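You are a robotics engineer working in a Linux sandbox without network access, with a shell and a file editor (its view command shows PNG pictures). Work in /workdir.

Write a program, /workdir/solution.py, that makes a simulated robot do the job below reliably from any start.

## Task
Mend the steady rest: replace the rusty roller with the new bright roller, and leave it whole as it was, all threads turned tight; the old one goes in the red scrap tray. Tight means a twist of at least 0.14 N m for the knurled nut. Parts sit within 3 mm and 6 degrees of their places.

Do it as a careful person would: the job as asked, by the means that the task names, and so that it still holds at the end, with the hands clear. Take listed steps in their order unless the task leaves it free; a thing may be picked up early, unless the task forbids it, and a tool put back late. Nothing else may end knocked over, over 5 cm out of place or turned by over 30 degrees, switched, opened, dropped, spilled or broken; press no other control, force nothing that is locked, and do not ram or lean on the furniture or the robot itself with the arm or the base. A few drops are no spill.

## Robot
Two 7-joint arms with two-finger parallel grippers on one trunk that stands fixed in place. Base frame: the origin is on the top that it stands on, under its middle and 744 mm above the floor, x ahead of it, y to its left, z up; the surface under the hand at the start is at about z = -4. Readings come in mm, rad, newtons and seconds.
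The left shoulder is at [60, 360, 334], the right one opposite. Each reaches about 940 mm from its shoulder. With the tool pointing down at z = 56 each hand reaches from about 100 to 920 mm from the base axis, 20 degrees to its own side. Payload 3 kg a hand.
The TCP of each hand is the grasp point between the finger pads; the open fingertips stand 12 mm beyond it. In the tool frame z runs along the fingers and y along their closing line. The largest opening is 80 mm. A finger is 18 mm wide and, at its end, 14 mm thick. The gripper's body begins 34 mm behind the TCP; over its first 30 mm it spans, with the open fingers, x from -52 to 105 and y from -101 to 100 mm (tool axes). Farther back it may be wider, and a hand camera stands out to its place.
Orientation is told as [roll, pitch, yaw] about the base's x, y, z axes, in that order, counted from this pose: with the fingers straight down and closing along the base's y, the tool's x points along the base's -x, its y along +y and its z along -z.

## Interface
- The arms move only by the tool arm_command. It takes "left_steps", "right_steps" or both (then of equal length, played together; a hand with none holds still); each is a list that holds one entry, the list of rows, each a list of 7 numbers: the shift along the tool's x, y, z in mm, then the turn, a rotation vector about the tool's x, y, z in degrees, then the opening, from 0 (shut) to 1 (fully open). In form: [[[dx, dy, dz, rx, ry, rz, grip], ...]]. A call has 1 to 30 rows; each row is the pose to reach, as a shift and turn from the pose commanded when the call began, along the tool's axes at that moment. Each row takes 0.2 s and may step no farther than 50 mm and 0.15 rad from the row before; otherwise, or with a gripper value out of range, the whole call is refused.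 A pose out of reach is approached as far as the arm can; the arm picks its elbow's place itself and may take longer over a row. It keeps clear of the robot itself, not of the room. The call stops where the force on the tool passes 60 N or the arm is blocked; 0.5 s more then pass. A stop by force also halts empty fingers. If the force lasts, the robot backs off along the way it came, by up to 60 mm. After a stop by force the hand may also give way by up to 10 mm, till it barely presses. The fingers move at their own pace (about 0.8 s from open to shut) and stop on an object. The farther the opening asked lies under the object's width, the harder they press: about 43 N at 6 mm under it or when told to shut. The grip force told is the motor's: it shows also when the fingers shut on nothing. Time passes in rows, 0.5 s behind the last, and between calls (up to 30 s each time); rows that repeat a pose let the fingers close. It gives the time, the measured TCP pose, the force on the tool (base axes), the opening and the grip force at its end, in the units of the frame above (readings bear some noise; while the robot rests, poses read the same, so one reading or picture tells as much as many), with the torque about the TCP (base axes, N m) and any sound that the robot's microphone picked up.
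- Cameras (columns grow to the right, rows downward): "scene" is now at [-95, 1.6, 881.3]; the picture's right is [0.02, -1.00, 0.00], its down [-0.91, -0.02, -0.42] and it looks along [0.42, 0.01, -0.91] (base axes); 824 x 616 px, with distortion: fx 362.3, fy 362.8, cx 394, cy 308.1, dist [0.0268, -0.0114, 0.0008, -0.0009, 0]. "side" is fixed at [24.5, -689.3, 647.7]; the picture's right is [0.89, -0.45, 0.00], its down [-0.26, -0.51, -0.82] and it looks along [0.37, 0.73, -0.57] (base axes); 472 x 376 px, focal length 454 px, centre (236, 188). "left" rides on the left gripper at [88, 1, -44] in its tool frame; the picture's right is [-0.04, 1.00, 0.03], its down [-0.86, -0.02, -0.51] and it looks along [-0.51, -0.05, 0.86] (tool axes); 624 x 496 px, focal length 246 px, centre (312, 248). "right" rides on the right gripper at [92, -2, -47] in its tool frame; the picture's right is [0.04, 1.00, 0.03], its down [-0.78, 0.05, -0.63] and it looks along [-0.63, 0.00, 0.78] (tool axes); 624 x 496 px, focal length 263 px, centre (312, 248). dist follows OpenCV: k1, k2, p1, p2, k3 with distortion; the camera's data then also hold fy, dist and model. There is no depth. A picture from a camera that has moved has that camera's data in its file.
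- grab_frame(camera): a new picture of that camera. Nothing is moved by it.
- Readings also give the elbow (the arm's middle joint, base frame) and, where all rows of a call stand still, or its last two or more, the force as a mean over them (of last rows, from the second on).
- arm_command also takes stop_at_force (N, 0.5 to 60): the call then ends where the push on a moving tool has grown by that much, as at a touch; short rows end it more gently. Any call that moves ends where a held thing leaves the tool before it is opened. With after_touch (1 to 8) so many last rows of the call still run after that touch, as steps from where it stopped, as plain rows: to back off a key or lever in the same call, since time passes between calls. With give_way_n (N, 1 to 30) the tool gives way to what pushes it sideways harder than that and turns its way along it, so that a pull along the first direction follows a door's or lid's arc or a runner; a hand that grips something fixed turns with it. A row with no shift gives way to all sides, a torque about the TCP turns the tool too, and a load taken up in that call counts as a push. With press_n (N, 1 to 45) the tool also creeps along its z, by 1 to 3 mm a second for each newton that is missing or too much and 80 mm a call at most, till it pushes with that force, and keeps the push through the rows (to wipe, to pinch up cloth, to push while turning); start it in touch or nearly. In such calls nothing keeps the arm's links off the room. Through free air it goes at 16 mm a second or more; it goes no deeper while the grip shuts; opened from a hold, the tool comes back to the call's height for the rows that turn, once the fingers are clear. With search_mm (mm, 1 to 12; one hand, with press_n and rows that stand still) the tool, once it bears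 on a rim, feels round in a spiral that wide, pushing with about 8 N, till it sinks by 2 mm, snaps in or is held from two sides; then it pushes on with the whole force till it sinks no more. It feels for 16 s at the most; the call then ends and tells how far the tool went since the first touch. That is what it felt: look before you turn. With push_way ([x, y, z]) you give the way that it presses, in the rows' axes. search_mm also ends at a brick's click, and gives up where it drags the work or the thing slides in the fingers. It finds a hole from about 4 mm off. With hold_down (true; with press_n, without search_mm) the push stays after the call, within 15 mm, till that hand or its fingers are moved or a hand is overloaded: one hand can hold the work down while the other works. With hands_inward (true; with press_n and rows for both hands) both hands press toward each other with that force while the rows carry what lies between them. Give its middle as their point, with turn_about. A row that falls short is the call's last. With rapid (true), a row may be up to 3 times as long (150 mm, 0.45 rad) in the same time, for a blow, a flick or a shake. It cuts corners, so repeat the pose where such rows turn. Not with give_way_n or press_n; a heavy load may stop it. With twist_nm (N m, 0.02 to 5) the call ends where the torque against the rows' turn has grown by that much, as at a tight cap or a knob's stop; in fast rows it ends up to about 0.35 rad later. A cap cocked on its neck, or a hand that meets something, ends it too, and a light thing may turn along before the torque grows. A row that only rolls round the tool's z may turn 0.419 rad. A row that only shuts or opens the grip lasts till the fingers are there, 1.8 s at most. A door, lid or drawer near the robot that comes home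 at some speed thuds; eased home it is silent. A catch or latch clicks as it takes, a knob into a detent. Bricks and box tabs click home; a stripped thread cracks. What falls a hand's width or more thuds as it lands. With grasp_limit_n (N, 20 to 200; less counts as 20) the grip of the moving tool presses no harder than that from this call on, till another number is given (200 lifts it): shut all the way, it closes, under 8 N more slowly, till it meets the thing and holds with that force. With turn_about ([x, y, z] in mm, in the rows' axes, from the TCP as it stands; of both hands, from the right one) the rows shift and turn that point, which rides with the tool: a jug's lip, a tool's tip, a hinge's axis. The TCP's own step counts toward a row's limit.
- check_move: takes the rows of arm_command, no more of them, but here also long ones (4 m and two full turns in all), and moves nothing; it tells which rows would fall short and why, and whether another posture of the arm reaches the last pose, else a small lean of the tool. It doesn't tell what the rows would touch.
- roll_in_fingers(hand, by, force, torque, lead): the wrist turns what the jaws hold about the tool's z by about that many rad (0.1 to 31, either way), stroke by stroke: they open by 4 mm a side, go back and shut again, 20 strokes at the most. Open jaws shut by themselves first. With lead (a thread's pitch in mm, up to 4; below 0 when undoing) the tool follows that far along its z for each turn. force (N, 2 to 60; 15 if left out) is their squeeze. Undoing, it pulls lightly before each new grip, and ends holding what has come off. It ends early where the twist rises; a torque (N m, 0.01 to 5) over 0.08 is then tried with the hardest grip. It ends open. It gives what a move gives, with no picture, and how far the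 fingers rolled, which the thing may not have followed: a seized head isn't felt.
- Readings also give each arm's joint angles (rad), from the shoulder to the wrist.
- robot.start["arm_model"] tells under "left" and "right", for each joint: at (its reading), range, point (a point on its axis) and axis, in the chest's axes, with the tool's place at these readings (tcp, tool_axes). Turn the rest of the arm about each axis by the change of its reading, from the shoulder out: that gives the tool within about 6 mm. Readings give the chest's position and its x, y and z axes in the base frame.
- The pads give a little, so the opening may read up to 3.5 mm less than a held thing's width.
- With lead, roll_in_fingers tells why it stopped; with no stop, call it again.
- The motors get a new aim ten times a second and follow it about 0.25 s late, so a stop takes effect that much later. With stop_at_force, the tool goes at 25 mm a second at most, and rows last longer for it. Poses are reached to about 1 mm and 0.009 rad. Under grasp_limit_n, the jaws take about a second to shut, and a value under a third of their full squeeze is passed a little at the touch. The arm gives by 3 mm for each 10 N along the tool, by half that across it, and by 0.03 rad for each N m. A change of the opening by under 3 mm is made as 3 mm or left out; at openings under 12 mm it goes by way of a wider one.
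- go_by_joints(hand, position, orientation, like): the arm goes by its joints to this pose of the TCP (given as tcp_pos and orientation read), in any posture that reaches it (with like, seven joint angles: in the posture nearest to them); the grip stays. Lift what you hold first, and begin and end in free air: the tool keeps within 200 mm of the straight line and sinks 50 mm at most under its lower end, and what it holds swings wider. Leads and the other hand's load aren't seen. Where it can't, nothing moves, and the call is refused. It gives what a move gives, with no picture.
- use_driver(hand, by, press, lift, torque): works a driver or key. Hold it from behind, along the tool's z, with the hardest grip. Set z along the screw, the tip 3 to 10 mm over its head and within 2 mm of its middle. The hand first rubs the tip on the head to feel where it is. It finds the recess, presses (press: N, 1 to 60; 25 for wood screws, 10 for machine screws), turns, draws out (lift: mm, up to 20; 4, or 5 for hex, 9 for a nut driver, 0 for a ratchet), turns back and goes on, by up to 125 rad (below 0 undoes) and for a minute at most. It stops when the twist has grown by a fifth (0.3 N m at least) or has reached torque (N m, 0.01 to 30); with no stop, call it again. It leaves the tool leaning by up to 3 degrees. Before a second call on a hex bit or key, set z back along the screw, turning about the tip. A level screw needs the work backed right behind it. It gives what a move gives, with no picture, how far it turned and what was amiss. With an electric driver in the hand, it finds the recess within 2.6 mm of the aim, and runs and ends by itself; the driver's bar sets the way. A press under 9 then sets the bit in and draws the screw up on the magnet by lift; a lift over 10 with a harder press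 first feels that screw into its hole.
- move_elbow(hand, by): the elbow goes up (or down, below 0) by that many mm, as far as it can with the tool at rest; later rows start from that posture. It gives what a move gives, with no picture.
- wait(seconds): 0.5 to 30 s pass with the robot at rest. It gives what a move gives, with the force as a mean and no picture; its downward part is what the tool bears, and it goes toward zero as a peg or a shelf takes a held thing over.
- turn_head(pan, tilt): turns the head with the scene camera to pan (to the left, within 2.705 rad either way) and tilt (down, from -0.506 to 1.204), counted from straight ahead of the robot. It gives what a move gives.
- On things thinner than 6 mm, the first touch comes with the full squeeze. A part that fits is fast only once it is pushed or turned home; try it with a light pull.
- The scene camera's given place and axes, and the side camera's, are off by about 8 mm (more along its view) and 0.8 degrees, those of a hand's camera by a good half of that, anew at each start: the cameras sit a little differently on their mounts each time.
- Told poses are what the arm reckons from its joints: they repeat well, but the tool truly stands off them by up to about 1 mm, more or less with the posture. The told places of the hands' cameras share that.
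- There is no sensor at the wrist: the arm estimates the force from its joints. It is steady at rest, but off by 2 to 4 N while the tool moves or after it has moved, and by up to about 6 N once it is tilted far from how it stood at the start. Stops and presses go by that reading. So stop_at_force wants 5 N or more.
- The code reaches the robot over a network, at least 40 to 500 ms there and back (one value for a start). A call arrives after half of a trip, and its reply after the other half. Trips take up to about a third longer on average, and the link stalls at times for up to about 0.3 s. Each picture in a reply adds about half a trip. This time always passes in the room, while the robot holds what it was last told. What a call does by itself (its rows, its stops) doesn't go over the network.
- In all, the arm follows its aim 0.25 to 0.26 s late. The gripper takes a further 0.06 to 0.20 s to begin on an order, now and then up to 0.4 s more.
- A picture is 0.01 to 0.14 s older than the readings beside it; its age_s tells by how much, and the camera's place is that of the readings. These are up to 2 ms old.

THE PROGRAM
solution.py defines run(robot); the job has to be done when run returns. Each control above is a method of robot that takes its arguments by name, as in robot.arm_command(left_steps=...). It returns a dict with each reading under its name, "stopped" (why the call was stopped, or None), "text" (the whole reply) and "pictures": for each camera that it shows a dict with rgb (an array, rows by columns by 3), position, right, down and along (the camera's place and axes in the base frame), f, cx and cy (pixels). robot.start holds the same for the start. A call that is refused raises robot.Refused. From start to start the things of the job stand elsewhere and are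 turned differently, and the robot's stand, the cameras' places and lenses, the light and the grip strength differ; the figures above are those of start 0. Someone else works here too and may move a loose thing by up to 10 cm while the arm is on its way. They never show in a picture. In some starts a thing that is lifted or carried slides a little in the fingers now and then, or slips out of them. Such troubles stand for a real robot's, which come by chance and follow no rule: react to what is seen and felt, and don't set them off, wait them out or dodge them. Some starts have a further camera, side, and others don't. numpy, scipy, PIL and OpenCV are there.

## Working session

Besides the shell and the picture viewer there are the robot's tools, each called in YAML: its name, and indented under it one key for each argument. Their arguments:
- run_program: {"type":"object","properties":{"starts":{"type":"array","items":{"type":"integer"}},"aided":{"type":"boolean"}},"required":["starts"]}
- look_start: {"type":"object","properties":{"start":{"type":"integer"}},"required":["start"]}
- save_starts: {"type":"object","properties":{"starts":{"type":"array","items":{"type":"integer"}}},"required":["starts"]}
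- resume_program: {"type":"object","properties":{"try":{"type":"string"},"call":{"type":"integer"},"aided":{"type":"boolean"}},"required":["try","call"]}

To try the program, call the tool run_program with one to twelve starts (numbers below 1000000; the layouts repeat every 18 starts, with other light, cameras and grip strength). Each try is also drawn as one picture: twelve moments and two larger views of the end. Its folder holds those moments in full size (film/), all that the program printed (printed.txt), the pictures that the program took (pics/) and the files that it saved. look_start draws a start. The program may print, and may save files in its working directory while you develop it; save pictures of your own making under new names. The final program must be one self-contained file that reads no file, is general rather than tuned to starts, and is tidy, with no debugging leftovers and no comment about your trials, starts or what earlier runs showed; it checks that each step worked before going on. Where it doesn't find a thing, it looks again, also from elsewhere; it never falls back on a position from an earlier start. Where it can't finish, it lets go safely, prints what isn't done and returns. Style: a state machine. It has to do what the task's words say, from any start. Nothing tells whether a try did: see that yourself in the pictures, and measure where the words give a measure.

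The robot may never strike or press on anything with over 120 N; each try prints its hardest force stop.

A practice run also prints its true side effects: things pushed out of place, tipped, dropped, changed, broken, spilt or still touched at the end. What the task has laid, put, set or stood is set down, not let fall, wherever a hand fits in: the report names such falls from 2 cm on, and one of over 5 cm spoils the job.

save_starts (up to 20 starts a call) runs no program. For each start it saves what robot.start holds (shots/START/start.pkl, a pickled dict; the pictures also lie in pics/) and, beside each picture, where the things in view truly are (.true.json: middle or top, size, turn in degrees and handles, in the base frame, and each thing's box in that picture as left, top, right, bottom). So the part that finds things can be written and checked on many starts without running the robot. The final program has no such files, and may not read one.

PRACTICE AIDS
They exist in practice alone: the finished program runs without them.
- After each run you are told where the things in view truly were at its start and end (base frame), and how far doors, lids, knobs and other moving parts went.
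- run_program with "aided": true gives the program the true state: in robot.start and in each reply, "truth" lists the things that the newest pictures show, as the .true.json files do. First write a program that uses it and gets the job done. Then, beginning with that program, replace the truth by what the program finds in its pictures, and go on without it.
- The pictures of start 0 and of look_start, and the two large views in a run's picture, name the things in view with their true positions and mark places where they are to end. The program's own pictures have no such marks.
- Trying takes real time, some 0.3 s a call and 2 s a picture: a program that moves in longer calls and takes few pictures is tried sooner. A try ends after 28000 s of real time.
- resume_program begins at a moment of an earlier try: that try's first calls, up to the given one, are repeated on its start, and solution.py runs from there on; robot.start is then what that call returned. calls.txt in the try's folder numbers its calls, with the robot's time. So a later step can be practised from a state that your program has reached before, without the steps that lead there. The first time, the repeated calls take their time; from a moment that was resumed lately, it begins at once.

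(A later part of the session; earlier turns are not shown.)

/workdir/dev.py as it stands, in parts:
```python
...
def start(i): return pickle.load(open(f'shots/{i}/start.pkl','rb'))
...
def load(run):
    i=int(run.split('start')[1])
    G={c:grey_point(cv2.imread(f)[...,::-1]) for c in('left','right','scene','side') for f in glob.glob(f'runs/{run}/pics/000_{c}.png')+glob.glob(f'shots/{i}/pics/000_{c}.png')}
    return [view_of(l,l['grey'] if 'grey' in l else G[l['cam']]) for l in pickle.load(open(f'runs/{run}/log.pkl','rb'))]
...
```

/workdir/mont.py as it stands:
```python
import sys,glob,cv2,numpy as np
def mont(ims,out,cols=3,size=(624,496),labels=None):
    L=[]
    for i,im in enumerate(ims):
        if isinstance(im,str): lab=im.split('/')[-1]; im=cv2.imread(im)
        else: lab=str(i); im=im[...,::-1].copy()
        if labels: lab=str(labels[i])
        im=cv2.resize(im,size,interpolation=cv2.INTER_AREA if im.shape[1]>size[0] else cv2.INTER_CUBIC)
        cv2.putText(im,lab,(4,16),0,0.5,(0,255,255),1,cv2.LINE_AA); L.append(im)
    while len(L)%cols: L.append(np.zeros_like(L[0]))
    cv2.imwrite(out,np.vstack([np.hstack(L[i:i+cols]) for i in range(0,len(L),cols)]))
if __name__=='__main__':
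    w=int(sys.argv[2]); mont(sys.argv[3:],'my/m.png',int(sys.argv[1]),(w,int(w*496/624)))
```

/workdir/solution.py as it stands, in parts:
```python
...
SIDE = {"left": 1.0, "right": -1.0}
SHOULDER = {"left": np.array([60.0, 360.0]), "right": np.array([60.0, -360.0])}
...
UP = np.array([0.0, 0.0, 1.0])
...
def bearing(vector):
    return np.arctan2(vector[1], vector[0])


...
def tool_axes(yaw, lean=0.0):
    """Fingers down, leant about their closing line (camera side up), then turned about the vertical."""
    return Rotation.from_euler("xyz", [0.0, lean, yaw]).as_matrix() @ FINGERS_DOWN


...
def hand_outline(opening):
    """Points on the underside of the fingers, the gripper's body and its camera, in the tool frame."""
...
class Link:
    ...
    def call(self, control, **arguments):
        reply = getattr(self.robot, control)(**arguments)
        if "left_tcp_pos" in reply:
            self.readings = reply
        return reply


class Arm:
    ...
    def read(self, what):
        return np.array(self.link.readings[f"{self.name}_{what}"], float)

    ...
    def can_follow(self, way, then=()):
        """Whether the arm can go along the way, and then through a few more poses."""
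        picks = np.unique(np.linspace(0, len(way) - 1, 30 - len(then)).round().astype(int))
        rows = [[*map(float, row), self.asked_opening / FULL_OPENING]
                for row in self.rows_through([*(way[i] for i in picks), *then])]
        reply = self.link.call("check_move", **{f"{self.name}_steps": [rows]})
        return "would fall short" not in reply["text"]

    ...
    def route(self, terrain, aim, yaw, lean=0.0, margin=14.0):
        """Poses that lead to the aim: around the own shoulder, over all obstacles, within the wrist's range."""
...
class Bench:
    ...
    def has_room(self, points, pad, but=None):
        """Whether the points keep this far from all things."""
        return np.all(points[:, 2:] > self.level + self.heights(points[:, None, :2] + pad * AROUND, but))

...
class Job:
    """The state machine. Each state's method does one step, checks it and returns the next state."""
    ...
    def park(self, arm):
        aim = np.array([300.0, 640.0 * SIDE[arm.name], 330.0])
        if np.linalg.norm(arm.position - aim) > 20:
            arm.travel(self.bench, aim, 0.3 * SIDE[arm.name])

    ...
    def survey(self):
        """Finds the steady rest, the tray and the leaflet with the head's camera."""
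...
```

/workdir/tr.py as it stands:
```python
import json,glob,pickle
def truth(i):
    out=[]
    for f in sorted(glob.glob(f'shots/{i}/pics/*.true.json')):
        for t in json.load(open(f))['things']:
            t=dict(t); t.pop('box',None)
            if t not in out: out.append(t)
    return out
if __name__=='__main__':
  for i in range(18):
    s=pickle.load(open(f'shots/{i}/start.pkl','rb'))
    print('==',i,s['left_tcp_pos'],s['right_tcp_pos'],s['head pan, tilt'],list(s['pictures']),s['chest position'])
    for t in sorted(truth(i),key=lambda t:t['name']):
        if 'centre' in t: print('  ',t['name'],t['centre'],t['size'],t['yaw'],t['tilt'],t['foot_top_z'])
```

```bash
cd /workdir
grep -v "check short" runs/015_start9/trace.txt | sed -n '14,40p' | cut -c1-260 | uniq | head -22; tail -5 runs/015_start9/trace.txt | cut -c1-300
n=$(grep -n -m1 "== SCRAP" runs/015_start3/trace.txt | cut -d: -f1); tail -n +$n runs/015_start3/trace.txt | grep -v "check short" | cut -c1-200 | head -24
python3 - <<'EOF'
from dev import *
for r in('015_start9','015_start3'):
    V=load(r)
    for k,v in enumerate(V):
        if r[-1]=='9' or k>17: print(r,k,v.tag,v.log['st']['right_tcp_pos'],v.log['st']['right_joint angles'],v.log['st']['right_elbow'])
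print([j['range'] for j in start(0)['arm_model']['right']['joints']] if 'joints' in start(0)['arm_model']['right'] else start(0)['arm_model']['right'])
EOF
```

```text
  #16 travel r t39 [303.7, 75.6, 121.0] [-0.002, -0.002, 2.601] F [1.0, -0.1, 0.7] Tz 0.18 op 80.0 {} 
  #17 pic 3 right
  #19 travel r t43 [283.6, 31.6, 149.7] [0.002, 0.399, -2.587] F [2.2, -0.1, 1.3] Tz 0.04 op 80.0 {} 
  #20 pic 4 right
  #22 travel r t48 [323.3, 89.3, 200.0] [0.0, 0.004, 1.796] F [-1.2, -2.1, 0.4] Tz 0.06 op 80.0 {} 
  #23 pic 5 right
   > calibrate_hand [330.2, 34.2, -3.3] sup0.96 tilt0.0 s1.043 mount[-4.638, -0.77, 1.399, -0.002, 0.0, 0.004] rust[0.75 0.   0.  ]
== SEARCH new roller real 37
  #24 jaws r t50 [323.3, 89.2, 199.9] [0.0, 0.004, 1.798] F [-1.1, -2.1, 0.4] Tz 0.05 op 80.0 {'grasp_limit_n': 200} 
  #26 travel r t55 [325.8, 333.0, 137.6] [-0.002, 0.297, 1.204] F [-0.2, -2.2, -1.8] Tz -0.05 op 80.0 {} 
  #27 pic 6 right
   > see_loose [324.8, 327.5, -3.3] sup1.00 tilt0.0
== UNSCREW nut real 43
!!  OutOfReach no hand gets to [354.  -9.  75.]
== UNSCREW nut real 44
!!  OutOfReach no hand gets to [354.  -9.  75.]
== UNSCREW nut real 45
!!  OutOfReach no hand gets to [354.  -9.  75.]
== UNSCREW nut real 46
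!!  OutOfReach no hand gets to [354.  -9.  75.]
== UNSCREW nut real 47
!!  OutOfReach no hand gets to [354.  -9.  75.]
!!  OutOfReach no hand gets to [354.  -9.  75.]
== FINISH nut real 60
  #103 travel r t66 [327.1, 320.9, 140.5] [0.0, 0.293, 1.185] F [-0.3, -0.8, -1.4] Tz 0.05 op 80.0 {} 
  #104 travel r t67 [327.2, 320.1, 140.4] [0.0, 0.293, 1.178] F [-0.8, -1.1, -0.6] Tz 0.15 op 80.0 {} 
  #105 travel r t68 [327.6, 319.2, 141.0] [-0.004, 0.3, 1.177] F [2.0, -1.1, 1.5] Tz -0.08 op 80.0 {} 
== SCRAP rusty roller real 501
  #96 travel r t336 [262.6, -232.6, 136.0] [0.0, 0.299, 0.557] F [-0.5, 2.5, -1.4] Tz 0.05 op 40.3 {} 
  #97 pic 17 right
   > see_hold [-1.1, 0.6, 17.9] sup1.00 tilt0.3
  #104 travel r t343 [272.5, -230.2, 64.7] [-0.003, 0.195, -0.239] F [-0.7, 0.4, -1.0] Tz 0.03 op 40.3 {} 
  #105 pic 18 right
   > see_hold [-0.8, 0.7, 17.9] sup0.99 tilt0.3
  #106 line r t345 [275.7, -231.8, 64.8] [0.003, 0.208, -0.238] F [-2.5, 1.0, -2.4] Tz -0.11 op 40.3 {} 
  #107 line r t346 [275.2, -231.8, 64.4] [-0.004, 0.196, -0.237] F [-2.1, 0.9, -2.3] Tz -0.01 op 40.3 {} 
  #108 line r t349 [274.5, -231.2, 26.2] [0.005, 0.197, -0.237] F [-0.4, -0.2, -1.2] Tz -0.06 op 40.3 {'stop_at_force': 6.0} 
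  #109 line r t352 [275.3, -231.3, 20.2] [-0.007, 0.203, -0.239] F [-1.2, 0.6, -0.7] Tz 0.03 op 40.3 {'stop_at_force': 6.0} ["stopped in row 6 (right hand): the force on the tool changed by as much as
   > lower 3.8
  #110 line r t353 [275.5, -231.4, 21.2] [0.002, 0.206, -0.238] F [-0.8, 0.7, -2.6] Tz -0.02 op 40.3 {} 
  #111 jaws r t355 [275.5, -231.3, 21.2] [0.002, 0.206, -0.238] F [-1.1, 0.8, -0.7] Tz -0.02 op 49.4 {'grasp_limit_n': 200} 
  #112 line r t357 [276.2, -231.4, 65.7] [0.001, 0.204, -0.237] F [-2.3, 1.7, -0.9] Tz -0.04 op 49.4 {'stop_at_force': 14.0} 
== SEARCH rusty roller real 534
  #113 jaws r t359 [276.2, -231.3, 65.7] [0.002, 0.206, -0.237] F [-2.1, 1.7, -0.9] Tz -0.04 op 54.3 {'grasp_limit_n': 200} 
  #115 travel r t362 [272.1, -229.7, 136.0] [-0.003, 0.304, 0.548] F [-0.4, -0.6, -0.6] Tz -0.13 op 54.3 {} 
  #116 pic 19 right
   > see_loose None
  #117 travel r t370 [291.0, -537.7, 280.9] [0.007, 0.075, -0.091] F [-0.8, 0.7, 0.4] Tz -0.1 op 54.3 {} 
  #118 travel r t373 [300.3, -640.1, 331.2] [-0.006, -0.007, -0.3] F [0.3, 0.5, -0.7] Tz -0.12 op 54.3 {} 
  #120 pic 20 scene
  #122 travel r t383 [297.6, -301.1, 174.8] [0.002, 0.248, 0.424] F [-2.1, -2.1, 0.5] Tz -0.17 op 54.3 {} 
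015_start9 0 survey [300.2, -640.1, 330.9] [-0.234, -0.663, -0.572, 2.604, -0.379, 1.145, -0.244] [-87.0, -370.9, 626.0]
015_start9 1 calibrate_hand [360.5, 54.3, 171.2] [0.475, 0.159, 0.463, 2.354, -0.105, 0.644, 1.222] [151.9, -270.9, 634.1]
015_start9 2 calibrate_hand [349.7, 109.7, 129.1] [0.529, 0.579, 0.565, 1.857, -0.372, 1.223, 0.08] [236.8, -205.1, 560.0]
015_start9 3 calibrate_hand [303.7, 75.6, 121.0] [0.136, 0.374, 0.878, 2.381, -0.532, 0.581, -1.164] [213.8, -275.1, 609.1]
015_start9 4 calibrate_hand [283.6, 31.6, 149.7] [0.07, 0.051, 0.876, 2.653, -1.166, 0.204, -1.634] [123.9, -291.8, 646.9]
015_start9 5 calibrate_hand [323.3, 89.3, 200.0] [0.133, 0.176, 0.909, 2.302, -0.211, 0.742, -0.606] [156.0, -281.0, 635.8]
015_start9 6 look_down_on [325.8, 333.0, 137.6] [1.075, 1.3, 0.48, 0.476, -0.443, 1.71, 0.086] [181.0, -56.9, 348.0]
015_start3 18 scrap [272.5, -230.2, 64.7] [-0.485, -0.087, 1.152, 3.035, 0.724, 0.353, 0.192] [99.9, -295.9, 652.1]
015_start3 19 look_down_on [272.1, -229.7, 136.0] [-0.333, -0.576, 1.077, 2.951, 0.641, 0.946, -0.463] [-47.8, -246.1, 619.9]
015_start3 20 places_to_search [300.4, -640.0, 331.2] [-1.182, -0.586, 0.298, 2.62, 0.185, 1.086, -0.717] [41.0, -249.9, 640.9]
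015_start3 21 look_down_on [265.3, -226.4, 135.7] [-0.298, -0.599, 1.077, 2.964, 0.67, 0.955, -0.48] [-58.1, -247.9, 617.0]
015_start3 22 places_to_search [265.3, -226.5, 135.7] [-0.298, -0.599, 1.077, 2.964, 0.67, 0.955, -0.48] [-58.1, -247.9, 617.0]
015_start3 23 look_down_on [265.9, -229.2, 135.6] [-0.302, -0.599, 1.072, 2.967, 0.667, 0.951, -0.487] [-58.1, -247.9, 617.0]
015_start3 24 look_down_on [441.3, 205.6, 135.5] [-1.639, -0.976, 2.295, 1.367, 0.859, 1.412, 0.33] [141.9, -73.0, 466.1]
015_start3 25 look_down_on [283.0, 271.3, 136.1] [-1.634, -0.817, 2.733, 1.375, 0.367, 1.319, 0.065] [110.1, -80.0, 495.1]
015_start3 26 calibrate_hand [300.0, -638.8, 330.8] [-2.623, 1.344, 2.128, 2.52, -0.986, 1.688, 0.302] [-164.1, -569.1, 447.1]
015_start3 27 calibrate_hand [299.9, -638.8, 330.8] [-2.623, 1.344, 2.128, 2.52, -0.986, 1.688, 0.302] [-164.1, -569.1, 447.1]
015_start3 28 calibrate_hand [300.0, -638.8, 330.8] [-2.623, 1.344, 2.128, 2.52, -0.986, 1.688, 0.302] [-163.9, -569.0, 447.9]
015_start3 29 calibrate_hand [300.0, -638.7, 330.8] [-2.623, 1.344, 2.128, 2.52, -0.986, 1.688, 0.302] [-163.9, -569.0, 447.9]
015_start3 30 calibrate_hand [300.0, -638.8, 330.8] [-2.623, 1.344, 2.128, 2.52, -0.986, 1.688, 0.302] [-163.9, -569.0, 447.9]
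015_start3 31 look_down_on [300.0, -638.7, 330.8] [-2.623, 1.344, 2.128, 2.52, -0.986, 1.688, 0.302] [-163.9, -569.0, 447.9]
015_start3 32 look_down_on [48.2, 42.0, 135.8] [0.127, 0.382, 1.374, 2.529, -0.321, 0.84, 0.714] [181.0, -263.0, 621.1]
015_start3 33 look_down_on [116.6, -119.6, 136.2] [-0.993, 0.642, 2.016, 2.986, -0.616, 0.887, 0.876] [210.0, -454.0, 608.0]
015_start3 34 look_down_on [279.0, -187.8, 135.0] [-1.339, 0.667, 1.82, 2.843, -0.775, 1.028, 0.574] [179.0, -516.0, 595.2]
015_start3 35 look_down_on [441.0, -120.6, 135.8] [-0.726, 0.616, 1.258, 2.318, -0.59, 1.037, 0.674] [264.1, -436.0, 577.1]
015_start3 36 look_down_on [273.2, -229.2, 134.3] [-1.59, 0.71, 1.909, 2.934, -0.808, 1.035, 0.593] [133.8, -547.0, 591.9]
015_start3 37 places_to_search [299.9, -639.5, 330.1] [-2.639, 1.323, 2.128, 2.524, -0.977, 1.663, 0.281] [-165.0, -564.1, 453.9]
015_start3 38 look_down_on [265.3, -226.2, 135.6] [-1.536, 0.808, 1.861, 2.934, -0.878, 1.117, 0.646] [147.2, -569.0, 569.2]
015_start3 39 places_to_search [265.8, -226.3, 135.7] [-1.536, 0.808, 1.859, 2.932, -0.878, 1.117, 0.644] [145.9, -569.1, 569.0]
015_start3 40 look_down_on [266.6, -230.6, 135.8] [-1.562, 0.819, 1.857, 2.937, -0.881, 1.119, 0.641] [140.9, -574.0, 567.0]
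015_start3 41 look_down_on [441.2, 205.1, 135.4] [0.262, 1.049, 0.967, 1.398, -0.607, 1.288, 1.054] [329.2, -217.0, 451.0]
015_start3 42 look_down_on [282.4, 271.0, 135.8] [0.571, 1.101, 1.037, 1.326, -0.829, 1.511, 0.398] [275.0, -137.9, 440.1]
015_start3 43 look_down_on [142.0, 134.9, 135.9] [0.234, 0.866, 1.267, 2.101, -0.833, 1.262, 0.578] [291.0, -224.0, 519.9]
015_start3 44 look_down_on [48.2, 41.5, 135.5] [0.115, 0.787, 1.454, 2.443, -0.846, 1.169, 0.635] [279.9, -252.0, 550.0]
{'at': [0.2625, -0.21084, 0.12113, 2.32757, 0.0295, 1.02346, 0.3653], 'range': [[-2.86234, 2.86234], [-1.72788, 1.72788], [-2.86234, 2.86234], [0.10472, 3.03687], [-2.86234, 2.86234], [-0.57596, 3.12414], [-3.64774, 2.07694]], 'point': [[60.0, -360.0, 0.0], [60.0, -360.0, 0.0], [-3.9, -377.2, 309.0], [70.9, -346.8, 326.2], [416.3, -211.9, 196.8], [416.3, -211.9, 196.8], [498.5, -180.5, 89.8]], 'axis': [[0.0, 0.0, 1.0], [-0.2596, 0.9657, 0.0], [-0.2021, -0.0543, 0.9779], [-0.3717, 0.928, -0.0253], [0.7975, 0.3053, -0.5204], [-0.3575, 0.9339, -0.0001], [0.0001, -0.0001, -1.0]], 'slides': [False, False, False, False, False, False, False], 'tcp': [498.5, -180.5, -10.2], 'tool_axes': [[-1.0, -0.0004, -0.0001], [-0.0004, 1.0, -0.0001], [0.0001, -0.0001, -1.0]]}
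```

View /workdir/runs/015_start9/film.png

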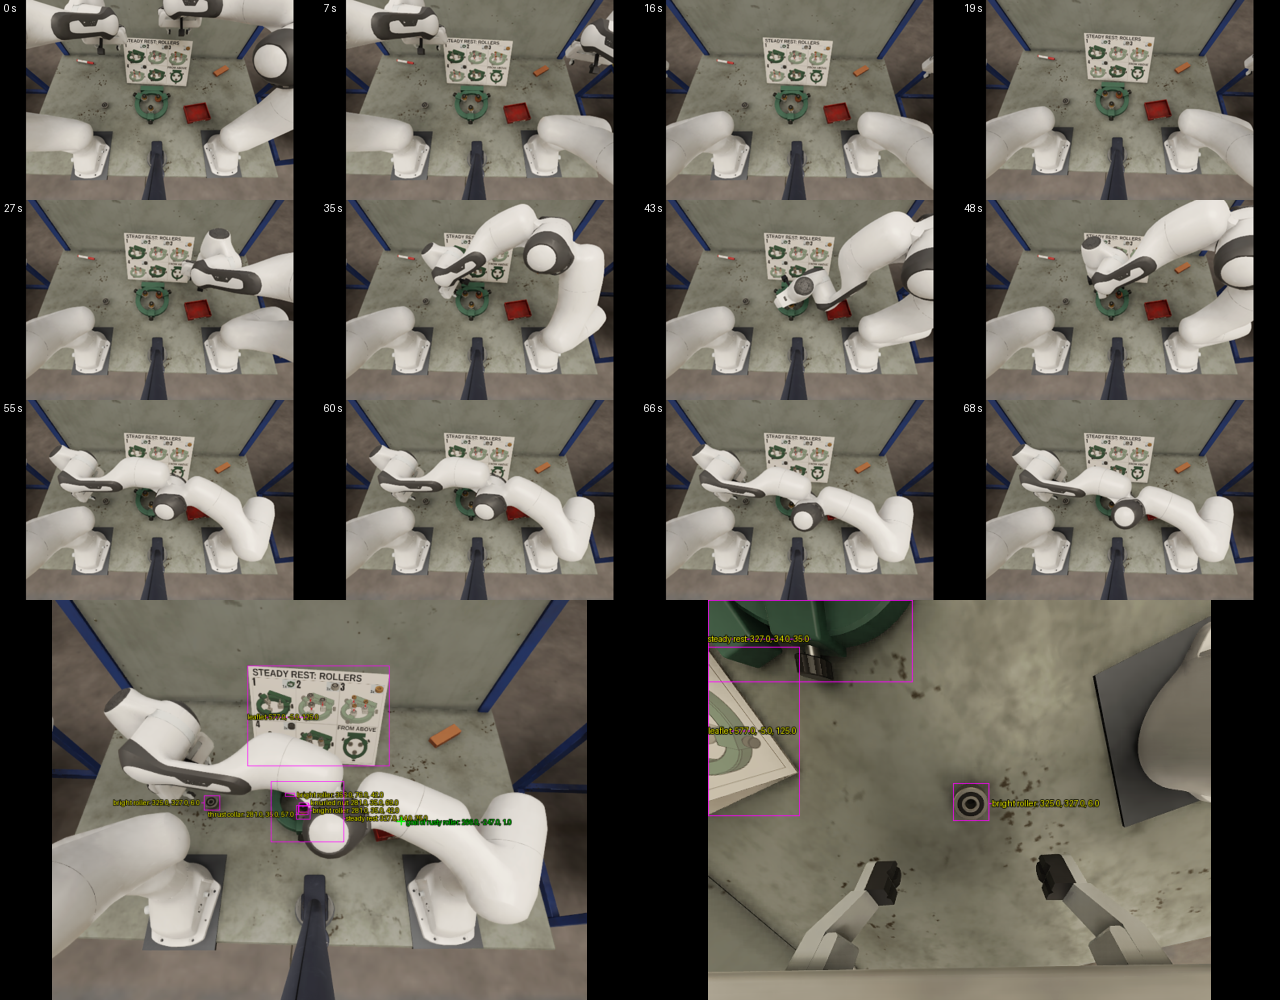

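```bash
cd /workdir
cat src/0_doc.txt src/[a-e]*.py > solution.py; cat >> solution.py <<'EOF'

def run(robot):
    j=Job(robot); j.survey(); T=np.array([53,208,9.])
    for a,leans,tws in((j.arms[0],(0,-.15,-.3),(-40,-20,0,20,40)),(j.arms[1],(.33,.45,.57,.66),(-60,-40,-20,0,20,40))):
        sh=SHOULDER[a.name]; b=bearing(T[:2]-sh)
        o=j.link.call('go_by_joints',hand=a.name,position=[380,300*SIDE[a.name],330],orientation=[0,0,0],like=[-.2*SIDE[a.name],-.6,0,2.5,0,1.2,0]); print(o['time_s'],a.position,a.read('joint angles'))
        for lean in leans:
            row=''
            for tw in tws:
                yaw=b-SIDE[a.name]*np.radians(tw); ax=tool_axes(yaw,lean)
                row+=' '+'x.'[a.can_follow(a.route(j.bench,T+60*UP,yaw,lean),[(T,ax),(T+80*UP,ax)])]+'R_'[int(j.bench.has_room(T+10*UP+hand_outline(52)@ax.T,2.))]
            print(a.name,lean,row)
        j.park(a)
EOF
python3 - <<'EOF'
import pickle
for r in(0,2,4,5,7):
    L=pickle.load(open(f'/workdir/runs/015_start{r}/log.pkl','rb'))
    print(r,' '.join('%.1f'%l['st']['right_joint angles'][2] for l in L[:46]))
EOF
```

```text
0 -0.5 0.5 0.6 0.9 1.0 0.9 0.4 0.7 0.7 0.6 1.1 1.1 1.2 0.6 0.4 0.5 0.6 0.4 0.5 1.9 1.2 0.4 0.8 1.0 1.0 2.5 2.4 2.4 2.5 2.4 2.4 2.5 2.5 2.2 2.1 2.3 2.5 2.2 2.2 2.2 2.5 2.1 1.9 1.9 2.3 2.3
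2 -0.4 0.8 0.8 1.2 1.0 1.2 0.9 1.1 1.1 0.8 1.2 1.3 1.4 0.7 0.5 0.7 0.9 0.5 0.5 1.3 1.1 2.2 2.5 1.7 1.7 2.1 2.5 1.8 1.8 2.2 2.5 1.8 1.8 1.9 2.1 2.1 2.1 2.1 2.0 2.0 2.0 2.0 2.0 2.0 2.0 2.0
4 -0.5 0.6 0.7 1.0 1.2 1.0 0.7 0.7 0.7 0.6 1.1 1.1 1.2 0.6 0.4 0.6 0.6 0.4 0.4 1.7 1.3 2.7 2.5 2.2 2.1 2.1 2.5 2.1 2.1 2.2 2.5 2.1 1.9 1.9 2.2 2.1 2.1 2.1 2.0 2.0 2.0 2.0 2.0 2.0 2.0 2.0
5 -0.6 0.4 0.5 0.8 0.8 0.8 0.5 0.5 0.5 0.5 1.0 1.0 1.1 0.4 0.5 0.4 0.5 0.6 0.4 0.5 1.8 1.4 0.6 0.5 0.7 0.7 0.8 0.1 0.7 0.7 0.5 0.2 0.6 0.5 0.2 0.6 0.5 0.2 0.7 -0.6 -0.6 0.0 -0.0 -0.0 -0.1 -0.1
7 -0.9 -0.2 -0.1 -0.0 -0.1 -0.0 0.2 0.1 0.1 0.1 1.1 1.1 1.3 0.8 0.5 0.7 0.8 0.5 0.6 1.7 1.4 0.7 0.6 0.6 0.6 0.2 1.1 1.1 0.7 0.1 1.2 1.2 0.8 0.4 1.2 0.2 0.3 0.3 0.2 0.2 0.4 0.3 0.3 0.3 0.3 0.2
```

run_program:
  starts: [15]
  aided: true

```text
start 15: the program ran to its end; ended at 57 s after 49 calls; force stops 0; side effects: none; picture: runs/016_start15/film.png
truly, at the start (base frame, mm): bright roller middle [271.0, 54.0, 33.0], turned -85.0 degrees; thrust collar middle [271.0, 54.0, 46.0], turned -85.0 degrees; bright roller middle [53.0, 208.0, -1.0], turned -84.0 degrees; thrust collar middle [343.0, 20.0, 46.0], turned -85.0 degrees; bright roller middle [336.0, 100.0, 33.0], turned -85.0 degrees; thrust collar middle [336.0, 100.0, 46.0], turned -85.0 degrees; knurled nut middle [271.0, 54.0, 58.0], turned -85.0 degrees; knurled nut middle [343.0, 20.0, 60.0], turned 54.0 degrees; knurled nut middle [336.0, 100.0, 58.0], turned -85.0 degrees; rusty roller middle [343.0, 20.0, 33.0], turned -85.0 degrees; red scrap tray top [301.0, -198.0, -6.0], turned -80.0 degrees; leaflet middle [583.0, 184.0, 132.0], turned -85.0 degrees; oilstone middle [639.0, -343.0, 1.0], turned -35.0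 degrees; steady rest middle [314.0, 58.0, 26.0], turned -85.0 degrees; marker pen middle [634.0, 558.0, -1.0], turned -71.0 degrees; red scrap tray middle [301.0, -198.0, 4.0], turned -80.0 degrees
truly, at the end (base frame, mm): bright roller middle [271.0, 54.0, 33.0], turned -85.0 degrees; thrust collar middle [271.0, 54.0, 46.0], turned -85.0 degrees; bright roller middle [53.0, 208.0, -1.0], turned -84.0 degrees; thrust collar middle [343.0, 20.0, 46.0], turned -85.0 degrees; bright roller middle [336.0, 100.0, 33.0], turned -85.0 degrees; thrust collar middle [336.0, 100.0, 46.0], turned -85.0 degrees; knurled nut middle [271.0, 54.0, 58.0], turned -85.0 degrees; knurled nut middle [343.0, 20.0, 60.0], turned 54.0 degrees; knurled nut middle [336.0, 100.0, 58.0], turned -85.0 degrees; rusty roller middle [343.0, 20.0, 33.0], turned -85.0 degrees; red scrap tray top [301.0, -198.0, -6.0], turned -80.0 degrees
24.1 [ 379.7 -299.9  330. ] [ 0.012 -0.728  0.162  2.73   0.113  1.131  0.084]
right 0  x_ x_ x_ x_ x_
right -0.15  x_ x_ x_ x_ x_
right -0.3  x_ ._ ._ ._ ._
39.4 [379.9 299.4 330. ] [ 2.000e-03 -7.240e-01  1.710e-01  2.726e+00  1.260e-01  1.136e+00
  7.700e-02]
left 0.33  x_ x_ x_ x_ x_ x_
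left 0.45  x_ x_ x_ x_ x_ x_
left 0.57  x_ x_ x_ x_ x_ x_
left 0.66  x_ ._ ._ ._ x_ x_
```

```bash
cd /workdir && wc -l src/* && cat src/0_doc.txt src/a_base.py src/b_view.py
```

```text
    7 src/0_doc.txt
   88 src/a_base.py
  109 src/b_view.py
  158 src/c1_fit.py
  191 src/c2_things.py
  160 src/d1_arm.py
  111 src/d2_bench.py
  536 src/e_job.py
   48 src/z_dev.py
 1408 total
"""Mends the steady rest: swaps its rusty roller for the new one and turns all its nuts tight.

The head's camera finds the things roughly. A hand's camera is calibrated on the steady rest itself and then
measures each part by its outline. A state machine takes the nut, the collar and the rusty roller off the stud,
sets the rusty roller in the scrap tray and stacks the new roller, the collar and the nut. After each step it
chooses the next one from where the parts are, so a part that was moved or dropped is looked for and taken again.
"""
import itertools
from contextlib import suppress
from enum import Enum, auto

import cv2
import numpy as np
from scipy import ndimage
from scipy.optimize import least_squares
from scipy.spatial.transform import Rotation

HANDS = ("left", "right")
SIDE = {"left": 1.0, "right": -1.0}
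SHOULDER = {"left": np.array([60.0, 360.0]), "right": np.array([60.0, -360.0])}
FINGERS_DOWN = np.diag([-1.0, 1.0, -1.0])
UP = np.array([0.0, 0.0, 1.0])
FULL_OPENING = 80.0
FINGERTIP = 12.0       # how far the fingertips stand beyond the TCP
WRIST_MIDDLE, WRIST_HALF_RANGE = -0.785, 2.86  # of the last joint
OWN_REACH = 275.0      # paths keep this far from the arm's own shoulder axis


class Trouble(Exception):
    """A step did not work."""


class OutOfReach(Trouble):
    """No hand can get there."""


class Slipped(Trouble):
    """The held part has left the fingers."""


# ---------------------------------------------------------------- geometry

def wrap(angle):
    return (angle + np.pi) % (2 * np.pi) - np.pi


def heading(angle):
    return np.stack([np.cos(angle), np.sin(angle)], axis=-1)


def bearing(vector):
    return np.arctan2(vector[1], vector[0])


def distance(a, b):
    """Distance as seen from above."""
    return float(np.hypot(a[0] - b[0], a[1] - b[1]))


def turned(points, angle):
    """Plane points turned about the origin."""
    c, s = np.cos(angle), np.sin(angle)
    return np.asarray(points) @ np.array([[c, s], [-s, c]])


def at_height(xy, z):
    xy = np.asarray(xy, float)[..., :2]
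    return np.concatenate([xy, np.broadcast_to(z, xy.shape[:-1])[..., None]], axis=-1)


def tool_axes(yaw, lean=0.0):
    """Fingers down, leant about their closing line (camera side up), then turned about the vertical."""
    return Rotation.from_euler("xyz", [0.0, lean, yaw]).as_matrix() @ FINGERS_DOWN


def yaw_of(axes):
    return np.arctan2(-axes[0, 1], axes[1, 1])


class Grid:
    """A level raster: rows run along the base's x, columns along its y."""

    def __init__(self, centre, half, step):
        self.step = step
        count = np.round(np.broadcast_to(half, 2) / step).astype(int)
        self.origin = np.asarray(centre, float)[:2] - count * step
        self.shape = tuple(2 * count + 1)
        self.xy = self.origin + step * np.moveaxis(np.indices(self.shape), 0, -1)

    def cell(self, points):
        index = np.round((np.asarray(points)[..., :2] - self.origin) / self.step).astype(int)
        index = np.clip(index, 0, np.array(self.shape) - 1)
        return index[..., 0], index[..., 1]


# ---------------------------------------------------------------- pictures

def grey_point(rgb):
    """The colour that plain grey takes in a camera's picture."""
    pixels = rgb[::4, ::4].reshape(-1, 3).astype(float)
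    pixels = pixels[(pixels.mean(1) > 40) & (pixels.max(1) < 250)]
    hues = pixels / pixels.mean(1, keepdims=True)
    grey = np.median(hues, axis=0)
    for _ in range(3):
        apart = np.linalg.norm(hues - grey, axis=1)
        grey = hues[apart <= np.median(apart)].mean(0)
    return grey


class View:
    """A colour-balanced picture with its camera; of a hand's camera also the tool's pose."""

    def __init__(self, picture, grey, tool=None, mount=None):
        self.rgb = (picture["rgb"] / grey).astype(np.float32)
        self.told_position = np.array(picture["position"], float)
        self.told_axes = np.column_stack([picture["right"], picture["down"], picture["along"]])
        self.focal = np.array([picture["f"], picture.get("fy", picture["f"])])
        self.centre = np.array([picture["cx"], picture["cy"]]) - 0.5
        self.distortion = picture.get("dist")
        self.tool = tool     # TCP, tool axes, opening
        self.loaded = False  # whether a held part hides what lies between the fingers
        self.remount(np.zeros(6) if mount is None else mount)

    def remount(self, mount):
        """Corrects the told camera pose by a shift and a turn in the camera's own axes."""
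        self.position = self.told_position + self.told_axes @ mount[:3]
        self.axes = self.told_axes @ Rotation.from_rotvec(mount[3:]).as_matrix()

    def project(self, points):
        local = (points - self.position) @ self.axes
        flat = np.clip(local[..., :2] / np.maximum(local[..., 2:], 1.0), -1.8, 1.8)
        if self.distortion is not None:
            k1, k2, p1, p2, k3 = self.distortion
            x, y = flat[..., 0], flat[..., 1]
            rr = np.minimum(x * x + y * y, 3.0)
            radial = 1 + rr * (k1 + rr * (k2 + rr * k3))
            flat = np.stack([x * radial + 2 * p1 * x * y + p2 * (rr + 2 * x * x),
                             y * radial + 2 * p2 * x * y + p1 * (rr + 2 * y * y)], axis=-1)
        return flat * self.focal + self.centre

    def shows(self, points):
        """Which points lie in the picture, not hidden by the hand itself."""
        pixels = self.project(points)
        seen = ((points - self.position) @ self.axes[:, 2] > 20) & np.all(
            (pixels > 4) & (pixels < np.array(self.rgb.shape[1::-1]) - 5), axis=-1)
        if self.tool is not None:
            tcp, axes, opening = self.tool
            eye, local = (self.position - tcp) @ axes, (points - tcp) @ axes
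            for x in (-10.0, 0.0, 10.0):
                share = (eye[0] - x) / np.maximum(eye[0] - local[..., 0], 1e-3)
                y, z = np.moveaxis((eye + share[..., None] * (local - eye))[..., 1:], -1, 0)
                out = np.abs(y) - opening / 2
                finger = (z < FINGERTIP + 2.5) & (out > -2.0) & (out < 20 + 1.2 * np.maximum(5 - z, 0))
                seen &= ~((share < 1.05) & (finger | (z < -26)))
            for z in (-2.0, 5.0, 12.0, 19.0) if self.loaded else ():
                crossing = eye + (z - eye[2]) / np.maximum(local[..., 2:] - eye[2], 1e-3) * (local - eye)
                seen &= np.linalg.norm(crossing[..., :2], axis=-1) > opening / 2 + 3
        return seen

    def colours(self, pixels):
        pixels = pixels.astype(np.float32)
        return cv2.remap(self.rgb, pixels[..., 0], pixels[..., 1], cv2.INTER_LINEAR, borderMode=cv2.BORDER_REPLICATE)

    def plan(self, grid, z):
        """The picture laid onto a level plane, and where on it the picture holds."""
        points = at_height(grid.xy, z)
        return self.colours(self.project(points)), self.shows(points)


def tints(rgb):
    """Log ratios of red to green and of green to blue."""
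    logs = np.log(np.maximum(rgb, 0) + 8.0)
    return logs[..., 0] - logs[..., 1], logs[..., 1] - logs[..., 2]


def ramp(value, low, high):
    return np.clip((value - low) / (high - low), 0, 1)


def darkness(rgb):
    return -np.log(rgb.max(axis=-1) + 8.0)


def green_share(rgb):
    red_green, green_blue = tints(rgb)
    return ramp(-red_green, 0.08, 0.2) * (green_blue > -0.08)


def red_share(rgb):
    red_green, green_blue = tints(rgb)
    return ramp(red_green - np.maximum(green_blue, 0), 0.3, 0.6)


def brass_share(rgb):
    red_green, green_blue = tints(rgb)
    return ramp(green_blue, 0.2, 0.45) * ramp(green_blue - red_green, 0.0, 0.15) * (red_green > 0)


def rust_share(rgb):
    red_green, green_blue = tints(rgb)
    hue = green_blue / np.maximum(red_green, 0.1)
    return ramp(red_green, 0.2, 0.4) * ramp(hue, 0.1, 0.3) * ramp(-hue, -1.3, -0.9)
```

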